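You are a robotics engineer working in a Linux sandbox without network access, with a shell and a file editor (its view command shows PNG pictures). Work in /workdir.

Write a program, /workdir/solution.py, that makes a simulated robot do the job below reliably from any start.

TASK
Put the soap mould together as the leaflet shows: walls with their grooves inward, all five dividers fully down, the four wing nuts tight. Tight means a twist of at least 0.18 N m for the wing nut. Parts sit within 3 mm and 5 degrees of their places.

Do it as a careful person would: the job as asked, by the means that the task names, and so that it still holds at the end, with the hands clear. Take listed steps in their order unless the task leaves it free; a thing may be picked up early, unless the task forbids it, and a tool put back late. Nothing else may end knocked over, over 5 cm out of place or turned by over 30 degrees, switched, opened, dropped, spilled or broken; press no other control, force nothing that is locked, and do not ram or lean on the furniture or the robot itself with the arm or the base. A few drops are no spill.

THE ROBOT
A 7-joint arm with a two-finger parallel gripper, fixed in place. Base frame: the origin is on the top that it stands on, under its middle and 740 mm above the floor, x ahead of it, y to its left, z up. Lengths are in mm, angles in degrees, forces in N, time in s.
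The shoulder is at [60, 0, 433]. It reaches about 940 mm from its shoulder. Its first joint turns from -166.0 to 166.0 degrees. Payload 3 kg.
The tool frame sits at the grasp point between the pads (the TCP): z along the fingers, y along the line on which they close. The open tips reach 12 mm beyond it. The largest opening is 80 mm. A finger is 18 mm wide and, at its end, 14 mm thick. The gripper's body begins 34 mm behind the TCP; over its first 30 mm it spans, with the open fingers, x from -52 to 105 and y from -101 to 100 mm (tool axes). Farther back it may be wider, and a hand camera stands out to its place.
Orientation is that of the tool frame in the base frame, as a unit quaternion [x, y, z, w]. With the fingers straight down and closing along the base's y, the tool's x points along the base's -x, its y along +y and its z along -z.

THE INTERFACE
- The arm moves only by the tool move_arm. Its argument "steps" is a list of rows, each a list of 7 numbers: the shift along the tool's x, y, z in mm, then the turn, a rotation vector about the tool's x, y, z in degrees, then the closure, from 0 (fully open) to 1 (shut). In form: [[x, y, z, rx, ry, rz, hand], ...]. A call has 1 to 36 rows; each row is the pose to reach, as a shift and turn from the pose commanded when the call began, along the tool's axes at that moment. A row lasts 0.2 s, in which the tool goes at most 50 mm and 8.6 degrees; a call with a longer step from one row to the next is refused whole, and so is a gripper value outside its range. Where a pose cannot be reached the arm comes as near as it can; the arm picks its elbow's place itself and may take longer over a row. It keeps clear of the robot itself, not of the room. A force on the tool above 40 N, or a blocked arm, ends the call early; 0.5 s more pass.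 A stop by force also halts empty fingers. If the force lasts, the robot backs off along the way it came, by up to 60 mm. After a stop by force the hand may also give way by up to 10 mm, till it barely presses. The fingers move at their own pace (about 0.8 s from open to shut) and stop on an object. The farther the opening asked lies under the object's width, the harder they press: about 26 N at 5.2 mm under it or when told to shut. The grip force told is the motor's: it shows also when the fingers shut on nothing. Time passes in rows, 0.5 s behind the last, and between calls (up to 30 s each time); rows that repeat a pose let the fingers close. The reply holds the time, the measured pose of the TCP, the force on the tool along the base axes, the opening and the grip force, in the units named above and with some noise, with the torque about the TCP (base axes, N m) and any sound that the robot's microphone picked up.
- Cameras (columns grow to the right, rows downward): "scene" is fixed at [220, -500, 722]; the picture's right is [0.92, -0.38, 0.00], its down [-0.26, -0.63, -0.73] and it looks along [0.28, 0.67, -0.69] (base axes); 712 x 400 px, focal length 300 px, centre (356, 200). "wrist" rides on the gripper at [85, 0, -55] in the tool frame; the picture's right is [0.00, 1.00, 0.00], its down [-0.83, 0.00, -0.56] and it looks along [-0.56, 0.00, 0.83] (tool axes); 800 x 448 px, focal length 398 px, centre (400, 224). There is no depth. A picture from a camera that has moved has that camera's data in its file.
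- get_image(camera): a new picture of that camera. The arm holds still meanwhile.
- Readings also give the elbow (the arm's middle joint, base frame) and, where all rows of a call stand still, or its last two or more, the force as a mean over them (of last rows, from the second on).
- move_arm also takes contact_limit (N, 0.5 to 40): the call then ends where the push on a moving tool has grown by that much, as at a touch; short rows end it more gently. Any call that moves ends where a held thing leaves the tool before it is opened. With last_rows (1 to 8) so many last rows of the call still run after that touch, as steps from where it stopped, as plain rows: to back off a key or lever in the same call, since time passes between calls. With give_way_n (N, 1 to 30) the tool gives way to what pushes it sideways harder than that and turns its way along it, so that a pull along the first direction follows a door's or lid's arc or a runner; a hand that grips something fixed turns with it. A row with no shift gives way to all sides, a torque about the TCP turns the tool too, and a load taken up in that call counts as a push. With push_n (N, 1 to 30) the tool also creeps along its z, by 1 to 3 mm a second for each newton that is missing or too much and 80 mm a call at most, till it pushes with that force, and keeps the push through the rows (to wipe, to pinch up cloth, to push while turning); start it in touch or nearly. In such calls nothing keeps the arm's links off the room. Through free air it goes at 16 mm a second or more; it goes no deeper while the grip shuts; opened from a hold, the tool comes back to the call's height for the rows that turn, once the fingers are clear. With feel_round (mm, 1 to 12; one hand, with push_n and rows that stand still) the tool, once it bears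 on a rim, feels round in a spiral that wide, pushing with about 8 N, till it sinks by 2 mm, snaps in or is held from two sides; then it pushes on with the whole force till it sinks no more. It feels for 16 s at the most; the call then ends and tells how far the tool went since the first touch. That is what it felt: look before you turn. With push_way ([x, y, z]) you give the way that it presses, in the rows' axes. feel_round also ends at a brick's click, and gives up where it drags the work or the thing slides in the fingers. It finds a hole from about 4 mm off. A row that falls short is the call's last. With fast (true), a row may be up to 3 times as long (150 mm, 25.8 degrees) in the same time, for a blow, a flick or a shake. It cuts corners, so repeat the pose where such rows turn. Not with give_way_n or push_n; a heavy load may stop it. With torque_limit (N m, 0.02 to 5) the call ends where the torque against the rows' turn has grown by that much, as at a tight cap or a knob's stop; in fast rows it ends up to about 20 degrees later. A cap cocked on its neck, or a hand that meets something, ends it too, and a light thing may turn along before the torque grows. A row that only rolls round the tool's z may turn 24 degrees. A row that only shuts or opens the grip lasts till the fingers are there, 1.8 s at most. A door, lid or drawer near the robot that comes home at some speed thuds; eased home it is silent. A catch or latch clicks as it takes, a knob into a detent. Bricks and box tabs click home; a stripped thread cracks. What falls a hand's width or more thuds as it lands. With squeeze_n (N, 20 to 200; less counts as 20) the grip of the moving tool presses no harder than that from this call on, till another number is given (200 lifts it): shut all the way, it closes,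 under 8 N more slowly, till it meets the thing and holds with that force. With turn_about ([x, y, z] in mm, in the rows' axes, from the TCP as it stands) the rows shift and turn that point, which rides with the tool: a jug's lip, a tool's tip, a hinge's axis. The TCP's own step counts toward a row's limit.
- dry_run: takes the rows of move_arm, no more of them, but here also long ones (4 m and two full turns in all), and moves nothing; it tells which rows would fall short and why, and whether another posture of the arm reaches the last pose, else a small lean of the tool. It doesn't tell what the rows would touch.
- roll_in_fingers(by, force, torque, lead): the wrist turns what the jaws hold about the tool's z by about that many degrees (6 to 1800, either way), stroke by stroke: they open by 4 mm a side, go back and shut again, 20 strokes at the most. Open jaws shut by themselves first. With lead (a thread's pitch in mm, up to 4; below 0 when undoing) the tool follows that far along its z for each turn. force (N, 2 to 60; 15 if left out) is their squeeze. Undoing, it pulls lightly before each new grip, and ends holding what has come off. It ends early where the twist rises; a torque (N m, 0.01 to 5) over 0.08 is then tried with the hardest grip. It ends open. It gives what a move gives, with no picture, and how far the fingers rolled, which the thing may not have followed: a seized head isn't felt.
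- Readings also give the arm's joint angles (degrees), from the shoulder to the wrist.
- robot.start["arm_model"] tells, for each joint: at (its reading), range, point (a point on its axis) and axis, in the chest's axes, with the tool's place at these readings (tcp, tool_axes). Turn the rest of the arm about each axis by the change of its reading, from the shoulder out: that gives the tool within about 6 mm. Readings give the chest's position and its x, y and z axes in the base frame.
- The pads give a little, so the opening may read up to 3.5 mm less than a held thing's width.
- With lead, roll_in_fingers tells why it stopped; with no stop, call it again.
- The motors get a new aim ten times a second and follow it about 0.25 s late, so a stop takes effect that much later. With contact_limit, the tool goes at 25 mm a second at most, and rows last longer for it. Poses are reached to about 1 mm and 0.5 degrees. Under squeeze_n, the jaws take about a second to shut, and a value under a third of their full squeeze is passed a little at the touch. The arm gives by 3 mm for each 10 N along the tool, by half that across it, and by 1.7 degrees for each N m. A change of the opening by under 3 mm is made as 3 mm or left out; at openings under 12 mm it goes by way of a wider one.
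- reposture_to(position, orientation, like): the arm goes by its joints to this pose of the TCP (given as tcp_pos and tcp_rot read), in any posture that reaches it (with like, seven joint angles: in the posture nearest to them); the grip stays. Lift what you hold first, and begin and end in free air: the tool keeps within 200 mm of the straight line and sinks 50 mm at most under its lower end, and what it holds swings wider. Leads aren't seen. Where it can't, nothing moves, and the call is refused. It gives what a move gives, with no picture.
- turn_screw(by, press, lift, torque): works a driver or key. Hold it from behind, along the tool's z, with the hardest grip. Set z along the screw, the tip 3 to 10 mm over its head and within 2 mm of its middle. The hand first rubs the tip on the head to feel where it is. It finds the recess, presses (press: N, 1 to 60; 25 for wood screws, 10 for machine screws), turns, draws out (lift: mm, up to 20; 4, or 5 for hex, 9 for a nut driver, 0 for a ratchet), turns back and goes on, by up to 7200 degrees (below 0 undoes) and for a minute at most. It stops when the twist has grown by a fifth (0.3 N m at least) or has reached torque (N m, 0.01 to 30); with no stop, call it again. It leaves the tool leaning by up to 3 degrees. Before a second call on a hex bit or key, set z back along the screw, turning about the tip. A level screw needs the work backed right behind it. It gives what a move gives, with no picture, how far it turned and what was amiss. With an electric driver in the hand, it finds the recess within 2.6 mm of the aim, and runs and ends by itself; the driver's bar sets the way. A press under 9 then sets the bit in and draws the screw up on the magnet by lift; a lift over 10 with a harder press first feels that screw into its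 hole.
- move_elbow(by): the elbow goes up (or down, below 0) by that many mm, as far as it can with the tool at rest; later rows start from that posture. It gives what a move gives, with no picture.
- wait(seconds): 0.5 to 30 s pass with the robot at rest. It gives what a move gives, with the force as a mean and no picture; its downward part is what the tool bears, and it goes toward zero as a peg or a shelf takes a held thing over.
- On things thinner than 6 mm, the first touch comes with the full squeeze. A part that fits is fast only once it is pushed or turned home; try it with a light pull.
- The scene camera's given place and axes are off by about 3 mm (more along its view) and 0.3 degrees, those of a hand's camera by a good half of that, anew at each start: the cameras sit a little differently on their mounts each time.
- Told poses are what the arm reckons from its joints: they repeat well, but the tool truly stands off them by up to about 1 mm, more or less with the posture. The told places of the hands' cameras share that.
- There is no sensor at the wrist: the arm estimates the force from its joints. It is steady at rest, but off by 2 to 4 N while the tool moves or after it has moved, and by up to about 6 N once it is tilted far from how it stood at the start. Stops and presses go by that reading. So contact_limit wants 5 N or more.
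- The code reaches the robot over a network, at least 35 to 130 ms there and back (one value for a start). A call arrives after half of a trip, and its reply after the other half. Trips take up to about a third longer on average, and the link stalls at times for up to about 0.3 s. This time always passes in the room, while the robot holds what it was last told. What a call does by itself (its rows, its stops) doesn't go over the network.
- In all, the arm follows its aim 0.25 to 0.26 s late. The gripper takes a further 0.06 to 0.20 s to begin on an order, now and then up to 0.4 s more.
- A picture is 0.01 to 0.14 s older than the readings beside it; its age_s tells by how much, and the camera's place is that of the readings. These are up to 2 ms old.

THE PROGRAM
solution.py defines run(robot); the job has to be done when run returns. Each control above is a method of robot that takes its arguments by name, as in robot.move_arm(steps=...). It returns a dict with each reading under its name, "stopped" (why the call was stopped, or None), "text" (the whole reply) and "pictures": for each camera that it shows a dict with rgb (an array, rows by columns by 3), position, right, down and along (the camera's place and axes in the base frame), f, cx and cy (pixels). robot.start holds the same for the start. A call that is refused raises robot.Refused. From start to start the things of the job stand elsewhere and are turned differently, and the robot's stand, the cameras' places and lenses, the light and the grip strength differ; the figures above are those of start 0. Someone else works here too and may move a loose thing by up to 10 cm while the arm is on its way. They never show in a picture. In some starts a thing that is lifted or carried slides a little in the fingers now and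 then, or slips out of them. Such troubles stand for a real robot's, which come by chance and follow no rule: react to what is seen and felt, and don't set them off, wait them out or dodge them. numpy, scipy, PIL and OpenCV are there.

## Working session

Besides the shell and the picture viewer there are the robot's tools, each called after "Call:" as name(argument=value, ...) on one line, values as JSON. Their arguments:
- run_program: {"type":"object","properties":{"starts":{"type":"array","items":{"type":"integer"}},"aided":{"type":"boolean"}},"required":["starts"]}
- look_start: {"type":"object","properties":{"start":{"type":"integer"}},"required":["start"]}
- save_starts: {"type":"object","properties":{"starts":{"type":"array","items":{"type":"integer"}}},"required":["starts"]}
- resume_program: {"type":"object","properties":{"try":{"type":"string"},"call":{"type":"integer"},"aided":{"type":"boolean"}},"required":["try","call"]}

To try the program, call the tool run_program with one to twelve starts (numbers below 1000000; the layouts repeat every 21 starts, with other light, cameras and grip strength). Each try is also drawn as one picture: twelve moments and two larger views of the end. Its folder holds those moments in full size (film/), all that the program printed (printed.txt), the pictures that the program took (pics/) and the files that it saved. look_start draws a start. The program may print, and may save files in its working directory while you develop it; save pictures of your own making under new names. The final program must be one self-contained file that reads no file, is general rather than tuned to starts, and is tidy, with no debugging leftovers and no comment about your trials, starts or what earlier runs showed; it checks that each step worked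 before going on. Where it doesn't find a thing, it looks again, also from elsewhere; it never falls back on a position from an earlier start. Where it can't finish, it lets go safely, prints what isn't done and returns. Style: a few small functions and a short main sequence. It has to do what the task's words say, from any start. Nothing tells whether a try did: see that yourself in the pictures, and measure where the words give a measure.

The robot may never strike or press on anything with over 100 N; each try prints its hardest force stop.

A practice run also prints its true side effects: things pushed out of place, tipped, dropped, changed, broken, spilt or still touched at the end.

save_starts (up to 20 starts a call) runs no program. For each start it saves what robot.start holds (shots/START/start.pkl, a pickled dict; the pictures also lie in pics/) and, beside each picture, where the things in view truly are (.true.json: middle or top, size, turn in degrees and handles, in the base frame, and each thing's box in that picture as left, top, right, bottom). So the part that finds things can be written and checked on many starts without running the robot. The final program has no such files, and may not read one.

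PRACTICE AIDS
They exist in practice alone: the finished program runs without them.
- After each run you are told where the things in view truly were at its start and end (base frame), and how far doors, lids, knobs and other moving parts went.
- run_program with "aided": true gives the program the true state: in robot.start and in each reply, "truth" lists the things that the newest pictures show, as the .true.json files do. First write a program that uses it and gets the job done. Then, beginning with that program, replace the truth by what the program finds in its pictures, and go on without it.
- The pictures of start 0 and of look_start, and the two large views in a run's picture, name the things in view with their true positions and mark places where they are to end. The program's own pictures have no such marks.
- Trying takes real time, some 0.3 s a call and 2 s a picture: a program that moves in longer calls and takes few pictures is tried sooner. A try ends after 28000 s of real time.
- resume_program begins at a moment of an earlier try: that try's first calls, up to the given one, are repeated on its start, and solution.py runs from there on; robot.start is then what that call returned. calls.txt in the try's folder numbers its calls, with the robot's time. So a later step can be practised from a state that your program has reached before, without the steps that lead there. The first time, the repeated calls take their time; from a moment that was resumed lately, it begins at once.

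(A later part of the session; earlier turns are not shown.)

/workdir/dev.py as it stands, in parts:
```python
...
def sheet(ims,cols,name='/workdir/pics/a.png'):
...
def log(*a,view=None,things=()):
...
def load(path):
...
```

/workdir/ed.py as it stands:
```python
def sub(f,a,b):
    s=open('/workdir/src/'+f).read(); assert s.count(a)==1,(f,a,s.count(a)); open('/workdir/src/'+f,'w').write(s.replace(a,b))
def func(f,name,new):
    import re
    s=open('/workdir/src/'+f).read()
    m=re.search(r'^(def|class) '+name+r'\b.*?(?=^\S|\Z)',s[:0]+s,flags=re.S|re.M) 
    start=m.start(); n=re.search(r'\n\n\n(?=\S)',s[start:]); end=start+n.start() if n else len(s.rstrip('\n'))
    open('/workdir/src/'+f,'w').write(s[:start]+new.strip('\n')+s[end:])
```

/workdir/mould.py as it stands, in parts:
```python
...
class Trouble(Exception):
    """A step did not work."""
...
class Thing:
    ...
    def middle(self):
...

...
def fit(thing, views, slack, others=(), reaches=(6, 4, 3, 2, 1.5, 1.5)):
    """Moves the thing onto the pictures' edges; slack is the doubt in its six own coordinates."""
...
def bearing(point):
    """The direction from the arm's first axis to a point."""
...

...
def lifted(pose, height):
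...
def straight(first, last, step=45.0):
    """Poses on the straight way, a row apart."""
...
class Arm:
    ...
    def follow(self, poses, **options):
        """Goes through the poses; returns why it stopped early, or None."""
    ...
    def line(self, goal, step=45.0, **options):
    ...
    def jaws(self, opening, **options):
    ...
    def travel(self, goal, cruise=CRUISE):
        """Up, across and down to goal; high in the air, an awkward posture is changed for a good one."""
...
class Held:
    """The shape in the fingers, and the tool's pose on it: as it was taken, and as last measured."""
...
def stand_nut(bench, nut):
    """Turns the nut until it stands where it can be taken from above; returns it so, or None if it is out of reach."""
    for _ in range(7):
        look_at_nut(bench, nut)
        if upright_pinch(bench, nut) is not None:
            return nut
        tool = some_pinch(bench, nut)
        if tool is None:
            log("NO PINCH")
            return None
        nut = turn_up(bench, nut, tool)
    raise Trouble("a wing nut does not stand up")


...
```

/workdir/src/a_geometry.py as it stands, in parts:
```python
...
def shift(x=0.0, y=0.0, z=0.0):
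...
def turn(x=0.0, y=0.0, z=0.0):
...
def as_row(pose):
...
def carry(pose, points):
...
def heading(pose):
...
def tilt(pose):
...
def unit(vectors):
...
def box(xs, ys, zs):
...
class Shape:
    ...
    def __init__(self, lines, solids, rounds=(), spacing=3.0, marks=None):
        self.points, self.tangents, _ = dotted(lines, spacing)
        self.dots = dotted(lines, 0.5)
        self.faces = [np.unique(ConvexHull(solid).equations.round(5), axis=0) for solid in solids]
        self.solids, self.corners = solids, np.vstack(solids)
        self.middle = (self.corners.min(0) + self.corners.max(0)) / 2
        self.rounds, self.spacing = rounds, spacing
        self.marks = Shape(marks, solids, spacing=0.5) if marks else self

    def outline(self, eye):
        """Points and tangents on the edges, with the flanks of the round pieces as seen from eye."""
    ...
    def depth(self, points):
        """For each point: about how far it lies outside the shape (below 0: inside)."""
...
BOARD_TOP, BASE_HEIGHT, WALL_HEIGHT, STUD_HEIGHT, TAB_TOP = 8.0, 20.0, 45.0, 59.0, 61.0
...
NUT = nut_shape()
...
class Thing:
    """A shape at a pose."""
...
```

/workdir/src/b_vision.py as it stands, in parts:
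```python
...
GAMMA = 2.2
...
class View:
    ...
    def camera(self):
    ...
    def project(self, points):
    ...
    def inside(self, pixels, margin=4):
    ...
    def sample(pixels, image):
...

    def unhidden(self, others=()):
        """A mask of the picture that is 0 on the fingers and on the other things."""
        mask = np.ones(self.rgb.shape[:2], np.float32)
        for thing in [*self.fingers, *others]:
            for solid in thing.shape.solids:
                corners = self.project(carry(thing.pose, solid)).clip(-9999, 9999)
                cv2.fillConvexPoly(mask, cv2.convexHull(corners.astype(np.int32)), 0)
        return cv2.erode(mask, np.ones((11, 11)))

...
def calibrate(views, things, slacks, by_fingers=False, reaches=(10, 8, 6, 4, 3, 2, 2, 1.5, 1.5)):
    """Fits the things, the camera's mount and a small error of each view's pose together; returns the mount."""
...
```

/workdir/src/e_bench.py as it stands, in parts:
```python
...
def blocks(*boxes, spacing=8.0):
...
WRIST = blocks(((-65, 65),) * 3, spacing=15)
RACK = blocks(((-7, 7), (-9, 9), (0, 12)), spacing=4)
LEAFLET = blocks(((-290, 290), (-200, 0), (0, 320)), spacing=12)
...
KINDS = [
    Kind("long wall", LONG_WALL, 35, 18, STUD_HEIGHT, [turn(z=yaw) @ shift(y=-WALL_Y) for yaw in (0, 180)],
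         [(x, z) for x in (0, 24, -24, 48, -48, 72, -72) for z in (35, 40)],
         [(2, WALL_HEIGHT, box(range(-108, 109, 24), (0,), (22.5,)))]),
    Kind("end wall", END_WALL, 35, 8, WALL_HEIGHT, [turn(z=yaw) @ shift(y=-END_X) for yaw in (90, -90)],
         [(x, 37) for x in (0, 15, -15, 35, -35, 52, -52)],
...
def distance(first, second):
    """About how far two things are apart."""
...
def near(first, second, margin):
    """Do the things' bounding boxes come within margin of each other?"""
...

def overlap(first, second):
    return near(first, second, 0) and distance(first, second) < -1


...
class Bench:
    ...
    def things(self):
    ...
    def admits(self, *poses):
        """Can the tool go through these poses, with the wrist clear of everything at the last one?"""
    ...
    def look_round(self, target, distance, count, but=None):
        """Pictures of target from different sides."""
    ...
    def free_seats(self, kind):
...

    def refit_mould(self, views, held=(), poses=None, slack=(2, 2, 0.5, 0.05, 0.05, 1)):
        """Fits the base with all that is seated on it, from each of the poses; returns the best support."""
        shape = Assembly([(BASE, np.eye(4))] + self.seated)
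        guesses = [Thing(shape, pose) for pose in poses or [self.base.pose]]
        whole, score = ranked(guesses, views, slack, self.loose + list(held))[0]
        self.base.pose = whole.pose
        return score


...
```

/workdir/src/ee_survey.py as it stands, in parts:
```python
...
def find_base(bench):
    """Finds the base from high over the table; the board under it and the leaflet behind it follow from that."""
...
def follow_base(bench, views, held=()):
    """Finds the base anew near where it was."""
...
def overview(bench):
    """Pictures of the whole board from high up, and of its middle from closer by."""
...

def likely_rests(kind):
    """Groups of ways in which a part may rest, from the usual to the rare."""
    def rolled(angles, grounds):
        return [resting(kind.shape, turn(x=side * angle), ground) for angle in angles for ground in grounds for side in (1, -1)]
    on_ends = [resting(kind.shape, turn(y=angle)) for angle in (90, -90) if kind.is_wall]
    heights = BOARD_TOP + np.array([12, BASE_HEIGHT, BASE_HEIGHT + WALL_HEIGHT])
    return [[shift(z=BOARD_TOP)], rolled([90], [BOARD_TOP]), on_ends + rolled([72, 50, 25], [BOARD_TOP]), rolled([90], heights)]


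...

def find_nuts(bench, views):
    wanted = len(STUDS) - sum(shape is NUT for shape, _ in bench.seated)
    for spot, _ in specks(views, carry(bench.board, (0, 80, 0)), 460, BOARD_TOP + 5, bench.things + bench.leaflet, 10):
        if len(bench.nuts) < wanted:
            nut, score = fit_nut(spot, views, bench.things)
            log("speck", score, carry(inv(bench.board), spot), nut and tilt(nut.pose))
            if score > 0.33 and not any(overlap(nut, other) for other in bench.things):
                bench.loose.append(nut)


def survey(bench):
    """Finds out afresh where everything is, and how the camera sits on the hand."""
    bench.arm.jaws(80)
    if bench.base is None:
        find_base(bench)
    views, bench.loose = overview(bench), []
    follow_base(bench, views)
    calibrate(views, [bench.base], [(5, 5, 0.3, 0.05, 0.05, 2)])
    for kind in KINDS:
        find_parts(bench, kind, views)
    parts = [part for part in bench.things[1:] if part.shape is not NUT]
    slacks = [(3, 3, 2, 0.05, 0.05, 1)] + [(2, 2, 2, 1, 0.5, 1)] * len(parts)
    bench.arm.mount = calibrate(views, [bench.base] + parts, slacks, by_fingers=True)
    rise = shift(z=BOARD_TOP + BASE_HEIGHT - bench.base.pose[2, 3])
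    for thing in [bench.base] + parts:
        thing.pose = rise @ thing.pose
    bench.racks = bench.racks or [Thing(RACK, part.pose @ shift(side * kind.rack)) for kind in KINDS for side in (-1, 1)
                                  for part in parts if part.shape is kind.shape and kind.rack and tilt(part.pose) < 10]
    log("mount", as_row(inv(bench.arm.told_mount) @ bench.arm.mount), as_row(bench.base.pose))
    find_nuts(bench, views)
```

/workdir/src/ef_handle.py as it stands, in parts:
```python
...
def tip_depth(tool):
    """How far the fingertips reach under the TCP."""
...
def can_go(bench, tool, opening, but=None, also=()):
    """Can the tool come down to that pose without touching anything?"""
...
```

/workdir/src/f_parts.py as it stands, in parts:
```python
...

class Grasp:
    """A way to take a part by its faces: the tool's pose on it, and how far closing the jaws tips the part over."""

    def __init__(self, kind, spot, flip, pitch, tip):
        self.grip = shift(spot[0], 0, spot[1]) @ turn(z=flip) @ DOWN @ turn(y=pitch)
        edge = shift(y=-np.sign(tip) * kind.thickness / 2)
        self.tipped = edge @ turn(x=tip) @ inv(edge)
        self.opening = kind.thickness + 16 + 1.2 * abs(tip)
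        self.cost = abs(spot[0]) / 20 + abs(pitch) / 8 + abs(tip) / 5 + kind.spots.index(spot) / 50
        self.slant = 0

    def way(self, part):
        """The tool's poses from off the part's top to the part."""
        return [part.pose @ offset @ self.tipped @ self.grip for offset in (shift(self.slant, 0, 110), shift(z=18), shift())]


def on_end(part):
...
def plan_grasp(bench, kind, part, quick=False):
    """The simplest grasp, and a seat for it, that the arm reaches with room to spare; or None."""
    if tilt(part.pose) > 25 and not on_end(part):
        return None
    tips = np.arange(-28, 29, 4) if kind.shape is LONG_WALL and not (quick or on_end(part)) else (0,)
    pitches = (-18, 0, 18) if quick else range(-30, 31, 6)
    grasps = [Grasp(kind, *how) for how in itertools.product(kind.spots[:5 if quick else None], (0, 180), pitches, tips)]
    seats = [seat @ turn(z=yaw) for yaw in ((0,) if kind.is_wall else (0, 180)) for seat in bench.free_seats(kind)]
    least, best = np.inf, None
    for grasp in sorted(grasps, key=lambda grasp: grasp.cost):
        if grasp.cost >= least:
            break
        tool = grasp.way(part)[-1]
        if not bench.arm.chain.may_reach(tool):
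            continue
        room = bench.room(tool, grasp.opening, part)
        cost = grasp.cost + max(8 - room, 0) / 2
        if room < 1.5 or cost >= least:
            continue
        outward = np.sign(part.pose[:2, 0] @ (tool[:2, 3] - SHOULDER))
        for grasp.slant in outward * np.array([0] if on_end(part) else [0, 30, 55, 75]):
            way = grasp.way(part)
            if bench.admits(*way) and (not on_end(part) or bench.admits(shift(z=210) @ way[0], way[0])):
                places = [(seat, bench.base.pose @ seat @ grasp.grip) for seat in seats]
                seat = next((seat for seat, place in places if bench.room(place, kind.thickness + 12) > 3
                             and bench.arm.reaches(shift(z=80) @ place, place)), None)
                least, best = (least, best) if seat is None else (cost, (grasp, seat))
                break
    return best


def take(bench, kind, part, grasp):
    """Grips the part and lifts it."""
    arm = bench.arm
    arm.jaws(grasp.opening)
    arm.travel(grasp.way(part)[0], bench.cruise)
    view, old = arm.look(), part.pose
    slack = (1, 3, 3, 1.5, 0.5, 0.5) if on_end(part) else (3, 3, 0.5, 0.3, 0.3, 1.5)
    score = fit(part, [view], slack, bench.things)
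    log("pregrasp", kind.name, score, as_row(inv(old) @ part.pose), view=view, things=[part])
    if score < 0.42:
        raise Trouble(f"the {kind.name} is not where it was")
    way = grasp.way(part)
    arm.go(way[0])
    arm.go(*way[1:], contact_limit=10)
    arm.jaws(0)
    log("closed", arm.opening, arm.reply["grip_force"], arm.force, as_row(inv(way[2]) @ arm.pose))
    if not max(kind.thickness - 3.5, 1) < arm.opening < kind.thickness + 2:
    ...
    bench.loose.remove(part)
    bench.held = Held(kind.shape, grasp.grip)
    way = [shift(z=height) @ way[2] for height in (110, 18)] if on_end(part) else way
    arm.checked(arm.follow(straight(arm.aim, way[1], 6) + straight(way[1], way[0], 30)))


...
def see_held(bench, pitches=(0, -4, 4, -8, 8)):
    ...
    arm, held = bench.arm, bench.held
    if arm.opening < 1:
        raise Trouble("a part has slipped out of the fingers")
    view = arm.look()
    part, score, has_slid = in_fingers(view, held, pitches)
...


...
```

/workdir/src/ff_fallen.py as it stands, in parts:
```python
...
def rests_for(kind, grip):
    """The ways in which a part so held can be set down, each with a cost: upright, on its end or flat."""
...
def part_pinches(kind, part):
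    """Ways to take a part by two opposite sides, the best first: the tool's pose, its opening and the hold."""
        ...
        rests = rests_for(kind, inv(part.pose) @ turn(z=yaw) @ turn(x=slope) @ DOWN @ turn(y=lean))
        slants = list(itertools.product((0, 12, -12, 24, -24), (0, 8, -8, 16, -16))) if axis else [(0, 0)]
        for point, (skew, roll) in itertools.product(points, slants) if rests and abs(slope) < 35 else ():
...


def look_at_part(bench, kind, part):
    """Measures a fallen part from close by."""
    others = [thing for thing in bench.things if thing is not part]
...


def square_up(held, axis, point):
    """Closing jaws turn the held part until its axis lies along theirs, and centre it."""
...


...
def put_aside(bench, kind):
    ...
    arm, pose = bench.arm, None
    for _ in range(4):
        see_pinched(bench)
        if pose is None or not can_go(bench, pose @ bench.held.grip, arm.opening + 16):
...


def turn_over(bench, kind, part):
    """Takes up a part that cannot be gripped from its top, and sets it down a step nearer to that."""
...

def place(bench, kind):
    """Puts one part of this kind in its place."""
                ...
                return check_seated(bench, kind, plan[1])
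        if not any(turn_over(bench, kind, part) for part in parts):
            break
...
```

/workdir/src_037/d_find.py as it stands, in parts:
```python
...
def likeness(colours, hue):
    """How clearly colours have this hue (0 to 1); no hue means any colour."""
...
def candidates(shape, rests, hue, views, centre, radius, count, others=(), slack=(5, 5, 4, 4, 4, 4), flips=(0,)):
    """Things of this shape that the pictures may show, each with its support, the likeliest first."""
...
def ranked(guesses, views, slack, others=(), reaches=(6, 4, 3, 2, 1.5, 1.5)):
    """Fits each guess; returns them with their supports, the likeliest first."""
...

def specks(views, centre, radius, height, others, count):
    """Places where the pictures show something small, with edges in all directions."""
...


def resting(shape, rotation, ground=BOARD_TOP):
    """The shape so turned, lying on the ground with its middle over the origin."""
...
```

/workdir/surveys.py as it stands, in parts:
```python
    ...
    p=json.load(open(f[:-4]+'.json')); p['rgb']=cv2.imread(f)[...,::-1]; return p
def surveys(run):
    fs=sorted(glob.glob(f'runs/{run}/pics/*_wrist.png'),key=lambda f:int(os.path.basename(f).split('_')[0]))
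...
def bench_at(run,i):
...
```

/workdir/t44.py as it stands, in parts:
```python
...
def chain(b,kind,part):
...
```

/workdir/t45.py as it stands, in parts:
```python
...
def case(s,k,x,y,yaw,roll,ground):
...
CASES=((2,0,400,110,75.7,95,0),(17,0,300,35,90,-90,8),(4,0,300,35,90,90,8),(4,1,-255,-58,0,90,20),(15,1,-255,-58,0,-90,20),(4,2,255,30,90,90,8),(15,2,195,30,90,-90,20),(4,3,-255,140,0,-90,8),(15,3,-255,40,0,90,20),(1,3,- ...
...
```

```bash
cd /workdir && python - <<'E'
from ed import *
s=open('src/ee_survey.py').read()
i=s.index('def likely_rests'); j=s.index('def find_nuts')
s=s[:i]+'''def colour_clues(bench, kind, views):
    """For each picture a map: 1 where it shows the kind's colour on no known thing, below 0 where it shows no part."""
    twins = [thing for thing in bench.things if any(other.shape is thing.shape and other.hue == kind.hue for other in KINDS)]
    maps = []
    for view in views:
        hues = {hue: likeness(view.light ** (1 / GAMMA), hue) > 0.3 for hue in {other.hue for other in KINDS}}
        fresh = hues[kind.hue] * view.unhidden(twins, 3)
        if kind.is_wall:  # the table is of wood, too
            fresh *= 1 - view.unhidden([Thing(BOARD, bench.board)], 1)
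        maps.append(cv2.GaussianBlur(fresh - ~np.any(list(hues.values()), axis=0) * view.unhidden(), (0, 0), 1.5))
    return maps


def add_parts(bench, kind, found, least):
    """Takes the likeliest of the parts found for loose ones, as many as are missing."""
    for part, score in sorted(found, key=lambda pair: -pair[1]):
        on_board = (abs(carry(inv(bench.board), part.middle) - (0, 55, 0)) < (450, 220, 150)).all()
        if bench.missing(kind) and score > least and on_board and not any(overlap(part, other) for other in bench.things):
            log("found", kind.name, score, round(tilt(part.pose)), carry(inv(bench.board), part.middle).round())
            bench.loose.append(part)


def find_resting(bench, kind, views, rests):
    """Looks for missing parts that rest on the board in one of these ways."""
    maps = colour_clues(bench, kind, views)
    found = candidates(kind.shape, rests, kind.hue, views, bench.board[:3, 3], 500, 3 * bench.missing(kind) + 2,
                       bench.things, flips=(0, 180) if kind.is_wall else (0,))
    clues = [mean_clue(carry(part.pose, kind.shape.body), views, maps) for part, _ in found]
    for (part, score), clue in zip(found, clues):
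        if score > 0.4: log("cand", kind.name, score, round(tilt(part.pose)), carry(inv(bench.board), part.middle).round(), clue.mean(), np.minimum(clue, 0).mean())
    add_parts(bench, kind, [(part, score + np.minimum(clue, 0).mean()) for (part, score), clue in zip(found, clues)], 0.42)


def find_leaning(bench, kind, views):
    """Looks for a missing part in any pose, where the pictures show its colour."""
    maps = colour_clues(bench, kind, views)
    spots = carry(bench.board, box(range(-420, 421, 6), range(-150, 280, 6), range(0, 100, 6)))
    spots = spots[np.argsort(-mean_clue(spots, views, maps))[:600]]
    turns = [turn(x=roll) @ turn(z=flip) for roll in (0, 180) for flip in (0, 180)] if kind.is_wall else [turn()]
    guesses = [Thing(kind.shape, pose @ turned @ shift(*-kind.shape.middle))
               for pose in covering_poses(kind.shape, spots, views, maps)[:6] for turned in turns]
    log("cover", [(round(tilt(g.pose)), *carry(inv(bench.board), g.middle).round().tolist()) for g in guesses[::len(turns)]])
    found = ranked(guesses, views, (4, 4, 4, 10, 3, 3), bench.things, (6, 4, 3, 2, 2, 1.5))
    log("fits", [(round(float(s), 2), round(tilt(g.pose)), *carry(inv(bench.board), g.middle).round().tolist()) for g, s in found[:5]])
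    add_parts(bench, kind, found, 0.36)


'''+s[j:]
i=s.index('def survey')
s=s[:i]+'''def adjust(bench, views, by_fingers):
    """Fits all walls and dividers, the base and the pictures' poses to each other; returns the camera's mount."""
    parts = [part for part in bench.things[1:] if part.shape is not NUT]
    bench.base.pose = shift(*bench.base.pose[:2, 3], BOARD_TOP + BASE_HEIGHT) @ turn(z=heading(bench.base.pose))
    slacks = [(4, 4, 2 if by_fingers else 0.3, 0.05, 0.05, 1.5)] + [(2, 2, 2, 1, 0.5, 1)] * len(parts)
    mount = calibrate(views, [bench.base] + parts, slacks, by_fingers)
    rise = shift(z=BOARD_TOP + BASE_HEIGHT - bench.base.pose[2, 3])
    for thing in [bench.base] + parts:
        thing.pose = rise @ thing.pose
    for view in views:
        view.tool = rise @ view.tool
    return mount


def survey(bench):
    """Finds out afresh where everything is, and how the camera sits on the hand."""
    bench.arm.jaws(80)
    if bench.base is None:
        find_base(bench)
    views, bench.loose = overview(bench), []
    follow_base(bench, views)
    adjust(bench, views, False)
    for kind in filter(bench.missing, KINDS[::-1]):
        find_resting(bench, kind, views, [shift(z=BOARD_TOP)])
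    bench.arm.mount = adjust(bench, views, True)
    log("mount", as_row(inv(bench.arm.told_mount) @ bench.arm.mount), as_row(bench.base.pose))
    bench.racks = bench.racks or [Thing(RACK, part.pose @ shift(side * kind.rack)) for kind in KINDS for side in (-1, 1)
                                  for part in bench.loose if part.shape is kind.shape and kind.rack]
    for kind in filter(bench.missing, KINDS[::-1]):
        find_leaning(bench, kind, views)
    for kind in filter(bench.missing, KINDS[::-1]):
        rests = [turn(x=90), turn(x=-90)] + [turn(y=90), turn(y=-90)] * kind.is_wall
        find_resting(bench, kind, views, [resting(kind.shape, rest) for rest in rests])
    find_nuts(bench, views)
'''
open('src/ee_survey.py','w').write(s)
sub('e_bench.py','''RACK = blocks(''','''BOARD = blocks(((-360, 360), (-105, 215), (-BOARD_TOP, 0)))
RACK = blocks(''')
sub('e_bench.py','''    def refit_mould(''','''    def missing(self, kind):
        return len(self.free_seats(kind)) - sum(thing.shape is kind.shape for thing in self.loose)

    def refit_mould(''')
sub('b_vision.py','def unhidden(self, others=()):','def unhidden(self, others=(), rim=11):')
sub('b_vision.py','np.ones((11, 11)))','np.ones((rim, rim)))')
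sub('a_geometry.py','''        self.rounds, self.spacing = rounds, spacing
''','''        self.rounds, self.spacing = rounds, spacing
        scatter = self.middle + np.ptp(self.corners, axis=0) * (np.arange(80)[:, None] * (0.819, 0.671, 0.55) % 1 - 0.5)
        self.body = scatter[self.depth(scatter) < 0]
''')
sub('d_find.py','''def specks(''','''def mean_clue(points, views, maps):
    """For each point the mean of the maps, over the pictures that show it."""
    total = count = 0
    for view, values in zip(views, maps):
        pixels = view.project(points).clip(-50, 5000)
        found = ndimage.map_coordinates(values, pixels.T[::-1], order=0)
        total, count = total + found, count + view.inside(pixels, 0)
    return total / (count + 0.5)


def covering_poses(shape, spots, views, maps):
    """Poses of the shape's middle near the spots at which it covers most of the maps: one for each roll, the best first."""
    random, size = np.random.default_rng(0), np.ptp(shape.corners, axis=0)
    rows = np.c_[random.choice(spots, 20000), random.uniform((0, -15, 0), (180, 15, 360), (20000, 3))]
    for spread in (8, 6, 4, 3, 2, 1.5, 1, 1):
        turns = Rotation.from_euler("ZYX", rows[:, 3:], degrees=True).as_matrix()
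        rows[:, 2] = np.maximum(rows[:, 2], BOARD_TOP - ((shape.corners - shape.middle) @ turns[:, 2].T).min(0))
        points, scores = rows[:, None, :3] + (shape.body - shape.middle) @ turns.transpose(0, 2, 1), 0
        for view, values in zip(views, maps):
            if view.inside(view.project(spots)).any():
                area = abs(np.einsum("nij,ni->nj", turns, unit(view.camera[:3, 3] - rows[:, :3]))) @ (1 / size)
                scores = scores + area * view.sample(view.project(points).clip(-9, 5000), np.pad(values[1:-1, 1:-1], 1)).mean(1)
        order = np.argsort(-scores)
        groups = [order[rows[order, 5] % 360 // 24 == group][:10] for group in range(15)]
        best = sorted([(scores[group[0]], rows[group[0]]) for group in groups if len(group)], key=lambda pair: -pair[0])
        rows = np.repeat(rows[np.concatenate(groups)], 50, axis=0)
        rows += random.normal(size=rows.shape) * spread * (0.7, 0.7, 0.7, 0.5, 0.5, 1.5)
    return [shift(*row[:3]) @ turn(z=row[3]) @ turn(y=row[4]) @ turn(x=row[5]) for _, row in best]


def specks(''')
E
cat > t50.py <<'E'
from surveys import *
def lg(*a,**k):
    if a[0] in SHOW: print('  ',*[('%.2f'%x if isinstance(x,float) else x) for x in a],flush=True)
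SHOW=('found','cover','fits','cand') if len(sys.argv)>2 else ('found','cover','fits')
M.log=lg; M.find_nuts=lambda *a:None
for c in sys.argv[1].split(','):
    run,i=c.split(':'); b,V=bench_at('041_start'+run if len(run)<3 else run,int(i)); M.overview=lambda b:V; b.arm.jaws=lambda x:None
    t0=time.time(); print('==',c); survey(b); print('   %.0fs'%(time.time()-t0))
E
(python t50.py 1:2,15:2,0:3,8:5 > o1.txt 2>&1 &  python t50.py 5:3,5:5,0:1,8:0,2:0 > o2.txt 2>&1; wait); cat o1.txt o2.txt
```

```text
== 1:2
   found cross divider 0.66 0 [-256.   60.   32.]
   found cross divider 0.66 0 [-256.  105.   32.]
   found long divider 0.66 0 [218.  29.  32.]
   found long divider 0.60 0 [173.  29.  31.]
   cover [(13, -254.0, 15.0, 35.0), (167, -228.0, 18.0, 30.0), (168, -228.0, 18.0, 30.0), (6, -255.0, 19.0, 36.0), (25, -256.0, 12.0, 35.0), (49, -230.0, 13.0, 21.0)]
   fits [(0.36, 5, -255.0, 18.0, 35.0), (0.23, 12, -254.0, 15.0, 35.0), (0.2, 169, -229.0, 18.0, 31.0), (0.2, 169, -228.0, 18.0, 31.0), (0.18, 20, -255.0, 13.0, 37.0)]
   found cross divider 0.36 5 [-255.   18.   35.]
   cover [(126, -206.0, 0.0, 20.0), (57, -207.0, -1.0, 16.0), (120, -208.0, -0.0, 16.0), (48, -205.0, -0.0, 20.0), (72, -213.0, 1.0, 12.0), (96, -206.0, -1.0, 8.0)]
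   fits [(0.42, 131, -206.0, 2.0, 19.0), (0.42, 131, -206.0, 2.0, 19.0), (0.41, 49, -206.0, 2.0, 19.0), (0.41, 50, -206.0, 2.0, 19.0), (0.37, 131, -206.0, 2.0, 20.0)]
   57s
== 15:2
   found cross divider 0.66 0 [-254.  105.   33.]
   found cross divider 0.64 0 [-254.   60.   33.]
   found long divider 0.68 0 [219.  30.  31.]
   found long divider 0.65 0 [174.  29.  32.]
   cover [(10, -252.0, 15.0, 36.0), (167, -227.0, 17.0, 30.0), (168, -227.0, 18.0, 31.0), (6, -254.0, 18.0, 36.0), (26, -223.0, 10.0, 40.0), (44, -229.0, 13.0, 23.0)]
   fits [(0.45, 5, -254.0, 17.0, 34.0), (0.27, 8, -253.0, 15.0, 36.0), (0.19, 170, -228.0, 17.0, 31.0), (0.17, 170, -228.0, 17.0, 31.0), (0.13, 24, -224.0, 10.0, 39.0)]
   found cross divider 0.45 5 [-254.   17.   34.]
   cover [(118, -201.0, -3.0, 19.0), (120, -200.0, -3.0, 20.0), (65, -202.0, -4.0, 15.0), (72, -203.0, -4.0, 12.0), (96, -203.0, -3.0, 8.0), (48, -201.0, -2.0, 21.0)]
   fits [(0.7, 48, -198.0, -4.0, 19.0), (0.7, 132, -198.0, -4.0, 19.0), (0.65, 132, -198.0, -4.0, 19.0), (0.65, 48, -198.0, -4.0, 19.0), (0.48, 59, -198.0, -2.0, 16.0)]
   found end wall 0.70 48 [-198.   -4.   19.]
   39s
== 0:3
   found cross divider 0.64 0 [-254.  105.   32.]
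   found cross divider 0.60 0 [-254.   15.   32.]
   found cross divider 0.60 0 [-254.   60.   32.]
   found long divider 0.46 3 [222.  30.  32.]
   cover [(89, 199.0, 17.0, 3.0), (90, 213.0, 24.0, 2.0), (97, 197.0, 20.0, 6.0), (96, 211.0, 25.0, 5.0), (49, 207.0, 26.0, 22.0), (37, 203.0, 25.0, 26.0)]
   fits [(0.5, 76, 215.0, 21.0, 8.0), (0.35, 36, 204.0, 24.0, 26.0), (0.35, 35, 204.0, 24.0, 27.0), (0.31, 86, 214.0, 21.0, 6.0), (0.26, 103, 198.0, 20.0, 6.0)]
   35s
== 8:5
   found cross divider 0.75 0 [-254.   61.   31.]
   found cross divider 0.75 0 [-254.  106.   31.]
   found cross divider 0.70 0 [-254.   16.   31.]
   found long divider 0.50 2 [222.  30.  32.]
   cover [(93, 209.0, 42.0, 5.0), (96, 207.0, 43.0, 5.0), (78, 192.0, 43.0, 8.0), (66, 207.0, 42.0, 16.0), (97, 194.0, 43.0, 8.0), (72, 190.0, 42.0, 12.0)]
   fits [(0.33, 85, 208.0, 39.0, 7.0), (0.33, 62, 206.0, 39.0, 16.0), (0.33, 86, 208.0, 39.0, 6.0), (0.19, 80, 191.0, 39.0, 11.0), (0.18, 98, 192.0, 41.0, 11.0)]
   37s
== 5:3
   found cross divider 0.66 0 [-254.  106.   32.]
   found cross divider 0.65 0 [-254.   62.   32.]
   found cross divider 0.63 0 [-254.   17.   32.]
   found long divider 0.68 0 [219.  31.  31.]
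   cover [(92, 149.0, 34.0, 10.0), (97, 149.0, 33.0, 9.0), (77, 164.0, 31.0, 10.0), (71, 163.0, 30.0, 13.0), (97, 164.0, 36.0, 8.0), (72, 147.0, 32.0, 18.0)]
   fits [(0.71, 71, 162.0, 30.0, 13.0), (0.7, 71, 162.0, 30.0, 13.0), (0.45, 109, 146.0, 30.0, 7.0), (0.3, 90, 163.0, 34.0, 12.0), (0.27, 82, 145.0, 31.0, 16.0)]
   found long divider 0.71 71 [162.  30.  13.]
   38s
== 5:5
   found cross divider 0.69 0 [-254.  106.   32.]
   found cross divider 0.62 0 [-254.   61.   32.]
   cover [(88, -229.0, -6.0, 10.0), (96, -228.0, -6.0, 10.0), (72, -226.0, -5.0, 15.0), (95, -234.0, -6.0, 8.0), (97, -233.0, -7.0, 9.0), (72, -233.0, -5.0, 13.0)]
   fits [(0.72, 104, -230.0, -7.0, 11.0), (0.72, 104, -230.0, -7.0, 11.0), (0.43, 101, -230.0, -6.0, 9.0), (0.38, 91, -231.0, -7.0, 9.0), (0.35, 86, -231.0, -6.0, 9.0)]
   found cross divider 0.72 104 [-230.   -7.   11.]
   38s
== 0:1
   found cross divider 0.68 0 [-254.  105.   32.]
   found cross divider 0.64 0 [-254.   60.   32.]
   found cross divider 0.63 0 [-254.   15.   32.]
   found long divider 0.67 0 [174.  29.  31.]
   found long divider 0.66 0 [219.  30.  31.]
   found end wall 0.59 1 [-254.  -80.   24.]
   cover [(90, -180.0, -49.0, 6.0), (98, -180.0, -49.0, 8.0), (76, -179.0, -48.0, 11.0), (71, -178.0, -48.0, 12.0), (112, -182.0, -45.0, 20.0), (120, -182.0, -45.0, 18.0)]
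   fits [(0.51, 77, -179.0, -47.0, 16.0), (0.51, 77, -179.0, -47.0, 16.0), (0.51, 77, -179.0, -47.0, 16.0), (0.51, 103, -179.0, -47.0, 16.0), (0.51, 77, -179.0, -47.0, 16.0)]
   47s
== 8:0
   found cross divider 0.75 0 [-255.  106.   30.]
   found cross divider 0.75 0 [-255.   61.   30.]
   found cross divider 0.69 0 [-255.   16.   30.]
   found long divider 0.75 0 [174.  29.  31.]
   found long divider 0.75 0 [219.  29.  31.]
   found end wall 0.70 0 [-255.  -81.   22.]
   found end wall 0.68 1 [-254.  -33.   22.]
   found long wall 0.83 0 [271.  29.  23.]
   found long wall 0.76 0 [354.  49.  23.]
   27s
== 2:0
   found cross divider 0.74 0 [-256.  107.   31.]
   found cross divider 0.73 0 [-256.   62.   31.]
   found cross divider 0.70 0 [-256.   17.   31.]
   found long divider 0.74 0 [218.  31.  31.]
   found long divider 0.73 0 [173.  31.  30.]
   found end wall 0.71 1 [-256.  -31.   22.]
   found end wall 0.71 0 [-256.  -79.   22.]
   found long wall 0.86 0 [276.  72.  23.]
   cover [(28, -33.0, -106.0, 67.0), (14, -37.0, -103.0, 50.0), (32, -35.0, -108.0, 64.0), (170, -38.0, -108.0, 27.0), (165, -37.0, -108.0, 25.0), (33, 59.0, -112.0, 69.0)]
   fits [(0.27, 11, -37.0, -108.0, 23.0), (0.27, 169, -36.0, -108.0, 23.0), (0.25, 169, -39.0, -108.0, 25.0), (0.25, 159, -35.0, -103.0, 48.0), (0.25, 11, -38.0, -108.0, 25.0)]
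   found long wall 0.76 95 [400. 111.   6.]
   47s
```

```bash
cd /workdir && cat > t51.py <<'E'
from dev import *
ims=[]
for run,ns in (('041_start8',(8,9,10)),('041_start2',(7,8,9)),('041_start0',(20,21,22))):
    L=[load(glob.glob(f'runs/{run}/v{n:03d}*')[0]) for n in ns]; V=[v for v,_ in L]; t=L[0][1][0]; m=shift(*t.shape.middle)
    print(run,t.pose[2,:3],[round(fit(Thing(t.shape,t.pose@m@turn(x=r)@turn(z=f)@inv(m)),V,(5,5,5,10,4,4),(),(6,4,3,2,1.5,1.5)),3) for r in (0,180) for f in (0,180)])
    v=V[0]; x=t.shape.corners[:,0].max()
    for p in ((x-20,0,22),(0,0,22)):
        c=v.project(carry(t.pose,p)); im=cv2.getRectSubPix(v.rgb.astype(np.uint8)[...,::-1].copy(),(130,130),tuple(map(float,c))); im=cv2.resize(im,None,fx=4,fy=4,interpolation=cv2.INTER_CUBIC)
        q=(v.project(carry(t.pose,(p[0],0,55)))-c+65)*4; cv2.circle(im,tuple(q.astype(int).tolist()),6,(0,0,255),-1); ims.append(im)
sheet(ims[::2]+ims[1::2],3)
E
python t51.py
```

```text
041_start8 [ 0.   -1.   -0.01] [np.float64(0.739), np.float64(0.399), np.float64(0.394), np.float64(0.739)]
041_start2 [-0.02  1.   -0.09] [np.float64(0.744), np.float64(0.706), np.float64(0.692), np.float64(0.742)]
041_start0 [-0.1  -1.    0.01] [np.float64(0.775), np.float64(0.45), np.float64(0.447), np.float64(0.763)]
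```

View /workdir/pics/a.png

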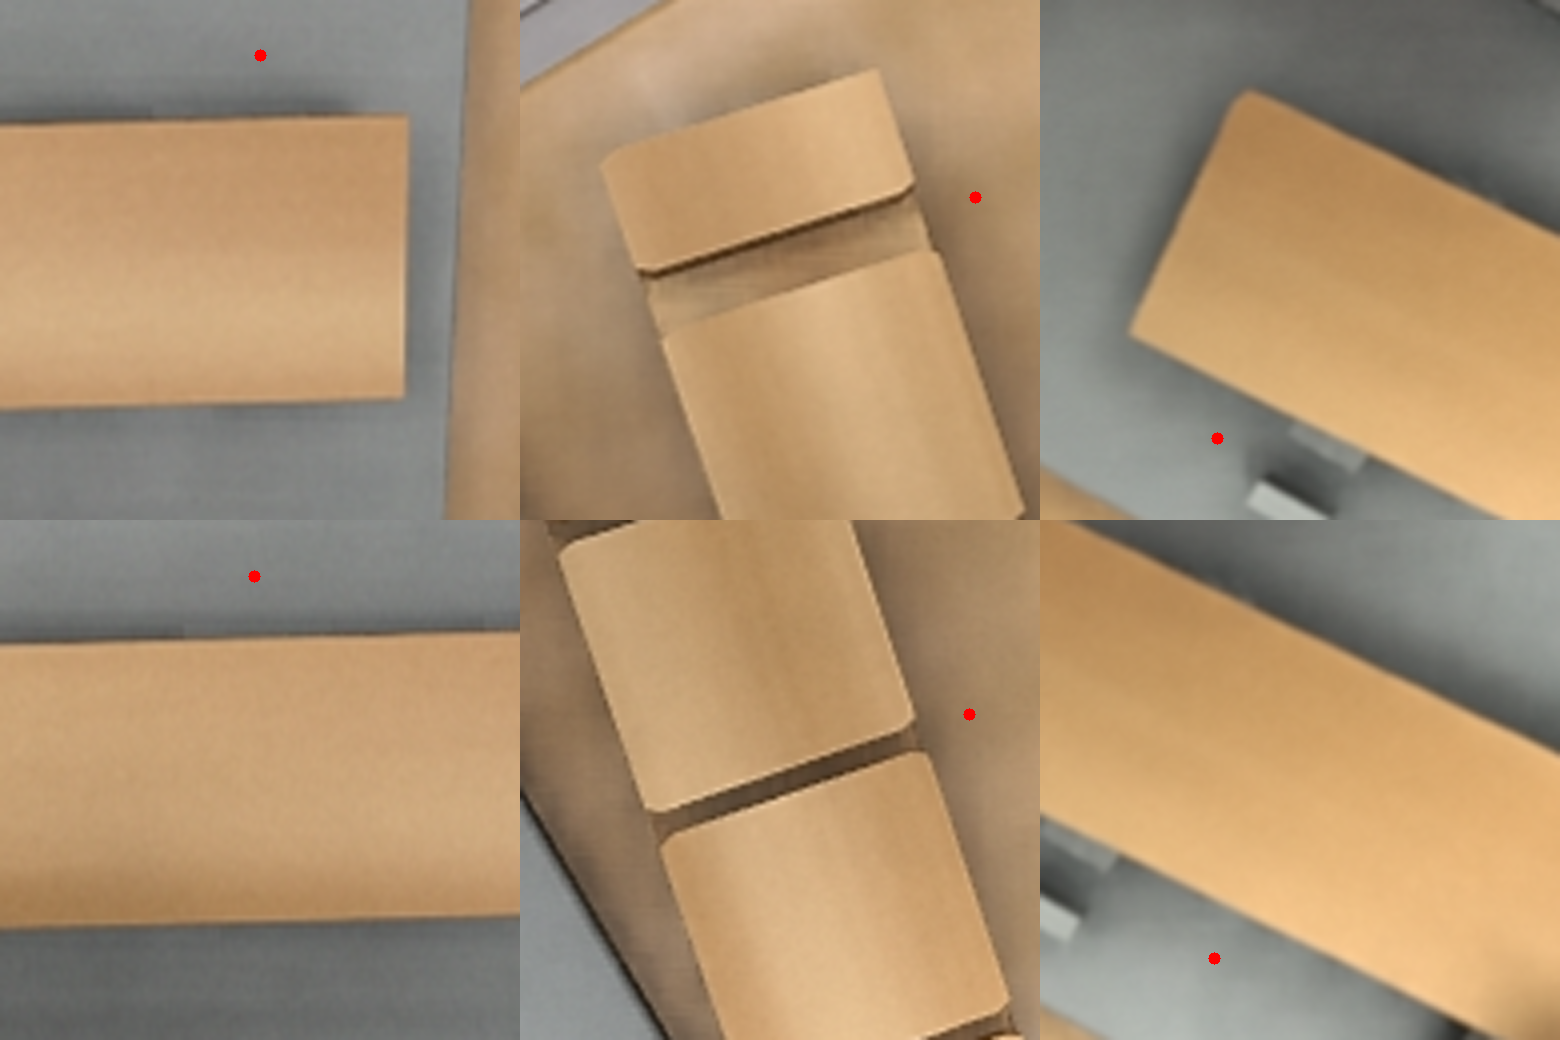

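```bash
cd /workdir && python - <<'E'
from ed import *
sub('e_bench.py','''def overlap(first, second):
    return near(first, second, 0) and distance(first, second) < -1''','''def overlap(first, second, depth=1.0):
    return near(first, second, 0) and distance(first, second) < -depth''')
func('ee_survey.py','add_parts','''
def add_parts(bench, kind, found, least, depth=1.0):
    """Takes the likeliest of the parts found for loose ones, if they are near the board and inside nothing else."""
    for part, score in sorted(found, key=lambda pair: -pair[1]):
        nearby = (abs(carry(inv(bench.board), part.middle) - (0, 55, 0)) < (450, 220, 150)).all()
        if bench.missing(kind) and score > least and nearby and not any(overlap(part, other, depth) for other in bench.things):
            log("found", kind.name, score, round(tilt(part.pose)), carry(inv(bench.board), part.middle).round())
            bench.loose.append(part)
''')
func('ee_survey.py','find_resting','''
def find_resting(bench, kind, views, rests, earlier=()):
    """Looks for missing parts where they were earlier, and wherever they may rest on the board in one of these ways."""
    maps = colour_clues(bench, kind, views)
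    found = candidates(kind.shape, rests, kind.hue, views, bench.board[:3, 3], 500, 3 * bench.missing(kind) + 2,
                       bench.things, flips=(0, 180) if kind.is_wall else (0,))
    found += ranked([part for part in earlier if part.shape is kind.shape], views, (2, 2, 1, 1, 1, 1), bench.things, (3, 2, 1.5))
    doubts = [mean_clue(carry(part.pose, kind.shape.body), views, maps).clip(None, 0).mean() for part, _ in found]
    add_parts(bench, kind, [(part, score + doubt) for (part, score), doubt in zip(found, doubts)], 0.42)
''')
func('ee_survey.py','find_leaning','''
def coloured_spots(bench, kind, views):
    """The places over the board where the pictures best show the kind's colour on no known thing."""
    spots = carry(bench.board, box(range(-420, 421, 6), range(-150, 280, 6), range(0, 100, 6)))
    clues = mean_clue(spots, views, colour_clues(bench, kind, views))
    return spots[clues > max(0.55, np.sort(clues)[-600])]


def find_leaning(bench, kind, views):
    """Looks closely, for a missing part in any pose, where the pictures show its colour."""
    spots = coloured_spots(bench, kind, views)
    log("spots", kind.name, len(spots), len(spots) and carry(inv(bench.board), np.median(spots, axis=0)))
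    if len(spots) < 40:
        return
    close = bench.look_round(np.median(spots, axis=0), 310, 4)
    for view in close: log("close", view=view, things=bench.things)
    views = views + close
    turns = [turn(x=roll) @ turn(z=flip) for roll in (0, 180) for flip in (0, 180)] if kind.is_wall else [turn()]
    poses = covering_poses(kind.shape, spots, views, colour_clues(bench, kind, views))[:8]
    guesses = [Thing(kind.shape, pose @ turned @ shift(*-kind.shape.middle)) for pose in poses for turned in turns]
    log("cover", [(round(tilt(g.pose)), *carry(inv(bench.board), g.middle).round().tolist()) for g in guesses[::len(turns)]])
    found = ranked(guesses, close, (4, 4, 4, 10, 3, 3), bench.things, (9, 6, 4, 3, 2, 2, 1.5))
    log("fits", [(round(float(s), 2), round(tilt(g.pose)), *carry(inv(bench.board), g.middle).round().tolist()) for g, s in found[:5]])
    add_parts(bench, kind, found[:1], 0.4, 3)
''')
sub('ee_survey.py','views, bench.loose = overview(bench), []','views, earlier, bench.loose = overview(bench), bench.loose, []')
sub('ee_survey.py','find_resting(bench, kind, views, [shift(z=BOARD_TOP)])','find_resting(bench, kind, views, [shift(z=BOARD_TOP)], earlier)')
sub('ee_survey.py','if part.shape is kind.shape and kind.rack]','if part.shape is kind.shape and kind.rack and tilt(part.pose) < 10]')

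# inclined grasps
func('f_parts.py','Grasp','''
class Grasp:
    """A way to take a part by its faces: the tool's pose on it, and how far closing the jaws tips the part over."""

    def __init__(self, kind, spot, flip, pitch, tip, roll):
        self.grip = shift(spot[0], 0, spot[1]) @ turn(z=flip) @ DOWN @ turn(y=pitch)
        edge = shift(y=-np.sign(roll or tip) * kind.thickness / 2)
        self.tipped = edge @ turn(x=tip) @ inv(edge)
        self.opening = kind.thickness + 16 + 1.2 * abs(tip)
        self.cost = abs(spot[0]) / 20 + abs(pitch) / 8 + abs(tip) / 5 + kind.spots.index(spot) / 50
        self.slant = 0

    def way(self, part):
        """The tool's poses from off the part's top to the part."""
        return [part.pose @ offset @ self.tipped @ self.grip for offset in (shift(self.slant, 0, 110), shift(z=18), shift())]
''')
sub('f_parts.py','''    if tilt(part.pose) > 25 and not on_end(part):
        return None
    tips = np.arange(-28, 29, 4) if kind.shape is LONG_WALL and not (quick or on_end(part)) else (0,)
''','''    if tilt(part.pose) > 52 and not on_end(part):
        return None
    roll = 0 if on_end(part) or abs(part.pose[2, 1]) < 0.14 else np.sign(part.pose[2, 1])
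    tips = np.arange(-28, 29, 4) if kind.shape is LONG_WALL and not (quick or on_end(part)) else -roll * np.arange(0, 1 + 28 * abs(roll), 7)
''')
sub('f_parts.py','grasps = [Grasp(kind, *how) for','grasps = [Grasp(kind, *how, roll) for')
sub('f_parts.py','slack = (1, 3, 3, 1.5, 0.5, 0.5) if on_end(part) else','slack = (1, 3, 3, 1.5, 0.5, 0.5) if tilt(part.pose) > 10 else')
sub('f_parts.py','way = [shift(z=height) @ way[2] for height in (110, 18)] if on_end(part) else way','way = [shift(z=height) @ way[2] for height in (110, 18)] if tilt(part.pose) > 25 else way')
sub('f_parts.py','(not on_end(part) or bench.admits(shift(z=210) @ way[0], way[0]))','(tilt(part.pose) < 25 or bench.admits(shift(z=210 * on_end(part) + 30) @ way[0], way[0]))')

# sweeps
sub('ff_fallen.py','(0, 12, -12, 24, -24), (0, 8, -8, 16, -16)','(0, 12, -12, 24, -24), (0, 8, -8)')
s=open('src/ff_fallen.py').read()
i=s.index('def look_at_part'); j=s.index('def square_up'); s=s[:i]+s[j:]
s=s.replace('    look_at_part(bench, kind, part)\n','')
i=s.index('def place(')
s=s[:i]+'''def slid(bench, part, yaw):
    """The part slid that way by up to 80 mm, or until it meets something."""
    others = [(thing, min(distance(part, thing), 0)) for thing in bench.things + bench.racks
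              if thing is not part and near(part, thing, 80)]
    moved = part
    for _ in range(16):
        ahead = Thing(part.shape, shift(*turn(z=yaw)[:3, 0] * 5) @ moved.pose)
        if any(overlap(ahead, thing, 1.2 - depth) for thing, depth in others):
            break
        moved = ahead
    return moved


def awkwardness(bench, part, moved):
    """How hard the part would be to get at, so moved: too far, too near, off the board or close to others."""
    away = norm(moved.middle[:2] - SHOULDER)
    outside = abs(carry(inv(bench.board), moved.middle)[:2] - (0, 55)) - (310, 120)
    crowd = sum(max(35 - distance(moved, thing), 0) for thing in bench.things
                if thing is not part and thing.shape is not NUT and near(moved, thing, 35))
    return 2 * max(away - 720, 330 - away, 0) + 2 * outside.clip(0).sum() + crowd - norm(moved.middle - part.middle) / 2


def sweeps(bench, kind, part, flat):
    """Ways for the shut fingers to drag a flat part by its top, or to push a leaning one by its end: a pose and a shift."""
    end = kind.shape.corners[:, 0].max()
    places = [slid(bench, part, heading(part.pose) + yaw) for yaw in range(0, 360, 30 if flat else 180)]
    for moved in sorted(places, key=lambda moved: awkwardness(bench, part, moved))[:4]:
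        way = moved.middle - part.middle
        xs = end * np.array([0, 0.4, -0.4, 0.8, -0.8]) if flat else [-np.sign(way @ part.pose[:3, 0]) * (end + 20)]
        for x, z, lean, yaw in itertools.product(xs, (22, 10, 34), (0, 14, 27, 36), (180, 0, 90, -90)) if norm(way) > 12 else ():
            point = carry(part.pose, (x, 0, z)) + (0, 0, kind.thickness / 2 if flat else -5)
            rotation = turn(z=bearing(point)) @ turn(y=-lean) @ turn(z=heading(part.pose) - bearing(point) + yaw) @ DOWN
            yield shift(*point) @ shift(z=tip_depth(rotation)) @ rotation, way * (1 if flat else 1 + 8 / norm(way))


def nudge(bench, kind, part):
    """Shifts a part that cannot be gripped where it is; returns whether there was a way to."""
    arm, flat = bench.arm, abs(part.pose[2, 1]) > 0.9
    for tool, way in sweeps(bench, kind, part, flat):
        if all(can_go(bench, shift(*way * share) @ tool, 0, part) for share in (0, 1, 0.33, 0.66)):
            log("nudge", flat, carry(inv(part.pose), tool[:3, 3]), tilt(tool @ DOWN), way @ bench.board[:3, :3])
            arm.jaws(0)
            arm.travel(shift(z=115) @ tool, bench.cruise)
            arm.go(shift(z=15) @ tool, contact_limit=8)
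            arm.line(shift(z=-6 * flat) @ tool, step=3, contact_limit=5)
            press = {"push_n": 6, "push_way": (-arm.aim[2, :3]).tolist()} if flat else {}
            stopped = arm.follow([arm.aim] * 2 + straight(arm.aim, shift(*way) @ arm.aim, 5), contact_limit=14, **press)
            log("nudged", stopped, (arm.pose - tool)[:3, 3] @ bench.board[:3, :3], arm.force)
            arm.go(shift(*-2 * unit(way)) @ shift(z=6) @ arm.pose, lifted(arm.pose, bench.cruise))
            survey(bench)
            return True
    return False


'''+s[i:]
s=s.replace('''    for _ in range(4):
        parts = sorted(''','''    for _ in range(7):
        parts = sorted(''').replace('if not any(turn_over(bench, kind, part) for part in parts):','''parts.sort(key=lambda part: -tilt(part.pose))
        if not any(step(bench, kind, part) for step in (turn_over, nudge) for part in parts):''')
open('src/ff_fallen.py','w').write(s)
sub('ef_handle.py','''    if arm.opening < 1:
        raise Trouble("the fingers missed a part")''','''    if arm.opening < 1:
        arm.unreached += [tool] * on_ground
        raise Trouble("the fingers missed a part")''')
E
cat > t52.py <<'E'
from t45 import *
from t44 import chain
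C=list(CASES[:3])+[(1,1,-206,2,0,-49,8),(15,1,-198,-4,0,-48,8),(4,1,-255,-4,0,-48,8),(0,2,202,21,90,35,8),(17,0,345,30,90,90,8)]
for c in C:
    b,kind,part=case(*c)
    if c[1]==2: b.loose.append(Thing(kind.shape,b.board@shift(221,30)@turn(z=90))); b.seated.pop(); print('twin',plan_grasp(b,kind,b.loose[-1]) is not None)
    print(c,kind.name,part.middle,part.pose[:3,2]@b.board[:3,:3]*10,flush=True); chain(b,kind,part)
    if part in b.loose:
        flat=abs(part.pose[2,1])>.9; t0=time.time()
        print('   sweep',next(((carry(inv(part.pose),t[:3,3]),round(tilt(t@DOWN)),w@b.board[:3,:3]) for t,w in sweeps(b,kind,part,flat) if all(can_go(b,shift(*w*s)@t,0,part) for s in (0,1,.33,.66))),None),'%.0fs'%(time.time()-t0))
E
time python t52.py
```

```text
(2, 0, 400, 110, 75.7, 95, 0) long wall [900.   5.  11.] [10. -2. -1.]
   NO PINCH 0.5s
   sweep (array([ 0., 24., 20.]), 27, array([-78.,  20.,   0.])) 0s
(17, 0, 300, 35, 90, -90, 8) long wall [850. 180.  17.] [-10.   0.   0.]
   pinch 2 [-108.    0.   22.] open 57 lean 31 turn 8 0.2s -> [  0. 140. 122.] [-1.  0.  0.] lean 60 0.2s
   take [ 0.  0. 35.] lean 90 0.0s
(4, 0, 300, 35, 90, 90, 8) long wall [686. 516.  17.] [10. -0.  0.]
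    there is no free spot for the long wall 6.81720757484436
(1, 1, -206, 2, 0, -49, 8) end wall [383. -33.  26.] [0. 8. 7.]
   take [35.  0. 37.] lean 30 0.8s
   sweep None 0s
(15, 1, -198, -4, 0, -48, 8) end wall [ 136. -291.   26.] [-0.  7.  7.]
   take [35.  0. 37.] lean 34 0.3s
   sweep None 0s
(4, 1, -255, -4, 0, -48, 8) end wall [322.  96.  26.] [0. 7. 7.]
   NO PINCH 0.8s
   sweep None 0s
twin False
(0, 2, 202, 21, 90, 35, 8) long divider [702. -84.  34.] [ 6. -0.  8.]
   NO PINCH 1.7s
   sweep (array([117.,   5.,  29.]), 14, array([  0., -88.,   0.])) 0s
(17, 0, 345, 30, 90, 90, 8) long wall [895. 175.  17.] [10. -0.  0.]
   NO PINCH 0.5s
   sweep (array([-49.,  24.,  10.]), 27, array([-69., -40.,   0.])) 0s
real	0m14.998s
user	0m14.751s
sys	0m0.220s
```

```bash
cd /workdir && python - <<'E'
from ed import *
func('ff_fallen.py','sweeps','''
def sweeps(bench, kind, part, flat):
    """Ways for the shut fingers to drag a flat part by its top, or to push a leaning one by its end: a pose and a shift."""
    end, along = kind.shape.corners[:, 0].max(), heading(part.pose)
    places = [slid(bench, part, along + yaw) for yaw in range(0, 360, 30 if flat else 180)]
    ways = [moved.middle - part.middle for moved in sorted(places, key=lambda moved: awkwardness(bench, part, moved))]
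    for way in [way for way in ways[:4] if norm(way) > 12]:
        xs = end * np.array([0, 0.4, -0.4, 0.8, -0.8]) if flat else [-np.sign(way @ part.pose[:3, 0]) * (end + 20)]
        sides = (bearing(part.middle), along + 90, along - 90)
        for x, z, lean, side, yaw in itertools.product(xs, (22, 10, 34), (0, 14, 27, 36), sides, (180, 0, 90, -90)):
            point = carry(part.pose, (x, 0, z)) + (0, 0, kind.thickness / 2 if flat else -4)
            rotation = turn(z=side) @ turn(y=-lean) @ turn(z=along - side + yaw) @ DOWN
            yield shift(*point) @ shift(z=tip_depth(rotation)) @ rotation, way * (1 if flat else 1 + 4 / norm(way))
''')
E
cat > t53.py <<'E'
from t45 import *
b,kind,part=case(*CASES[2])
t,o,h=next(((t,o,h) for t,o,h in part_pinches(kind,part) if can_go(b,t,o,part)))
b.loose.remove(part); b.held=Held(kind.shape,inv(part.pose)@t); square_up(b.held,h[0],h[2]); g=b.held.grip; print(h,as_row(g))
for c,r in rests_for(kind,g): print(c,r[2,:3],tilt(r@g@DOWN),(resting(kind.shape,r,8)@g)[:3,3],carry(resting(kind.shape,r,8)@g,HAND.corners)[:,2].min())
for c in [(1,1,-206,2,0,-49,8),(4,1,-255,-4,0,-48,8),(0,1,-255,-4,0,-48,8)]:
    b,kind,part=case(*c); flat=False; t0=time.time()
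    print('   sweep',next(((carry(inv(part.pose),t[:3,3]),round(tilt(t@DOWN)),w@b.board[:3,:3]) for t,w in sweeps(b,kind,part,flat) if all(can_go(b,shift(*w*s)@t,0,part) for s in (0,1,.33,.66))),None),'%.0fs'%(time.time()-t0),[(slid(b,part,heading(part.pose)+y).middle-part.middle) for y in (0,180)])
E
time python t53.py
```

```text
(2, 45.0, array([108.,   0.,  22.])) [109.  13.  22.  88.  22.  23.]
91.7075808857138 [-1.  0.  0.] 61.707580885713796 [-0. 13. 21.] -43.6418223767316
158.2997838669449 [0. 1. 0.] 28.299783866944892 [109.   0.  30.] 38.221978908806925
   sweep None 0s [array([ 7., -7.,  0.]), array([-57.,  57.,   0.])]
   sweep (array([-86.,  -8.,  29.]), 36, array([59.,  0.,  0.])) 0s [array([39., 39.,  0.]), array([-57., -57.,   0.])]
   sweep None 1s [array([55.,  0.,  0.]), array([-80.,   0.,   0.])]
real	0m3.117s
user	0m3.097s
sys	0m0.143s
```

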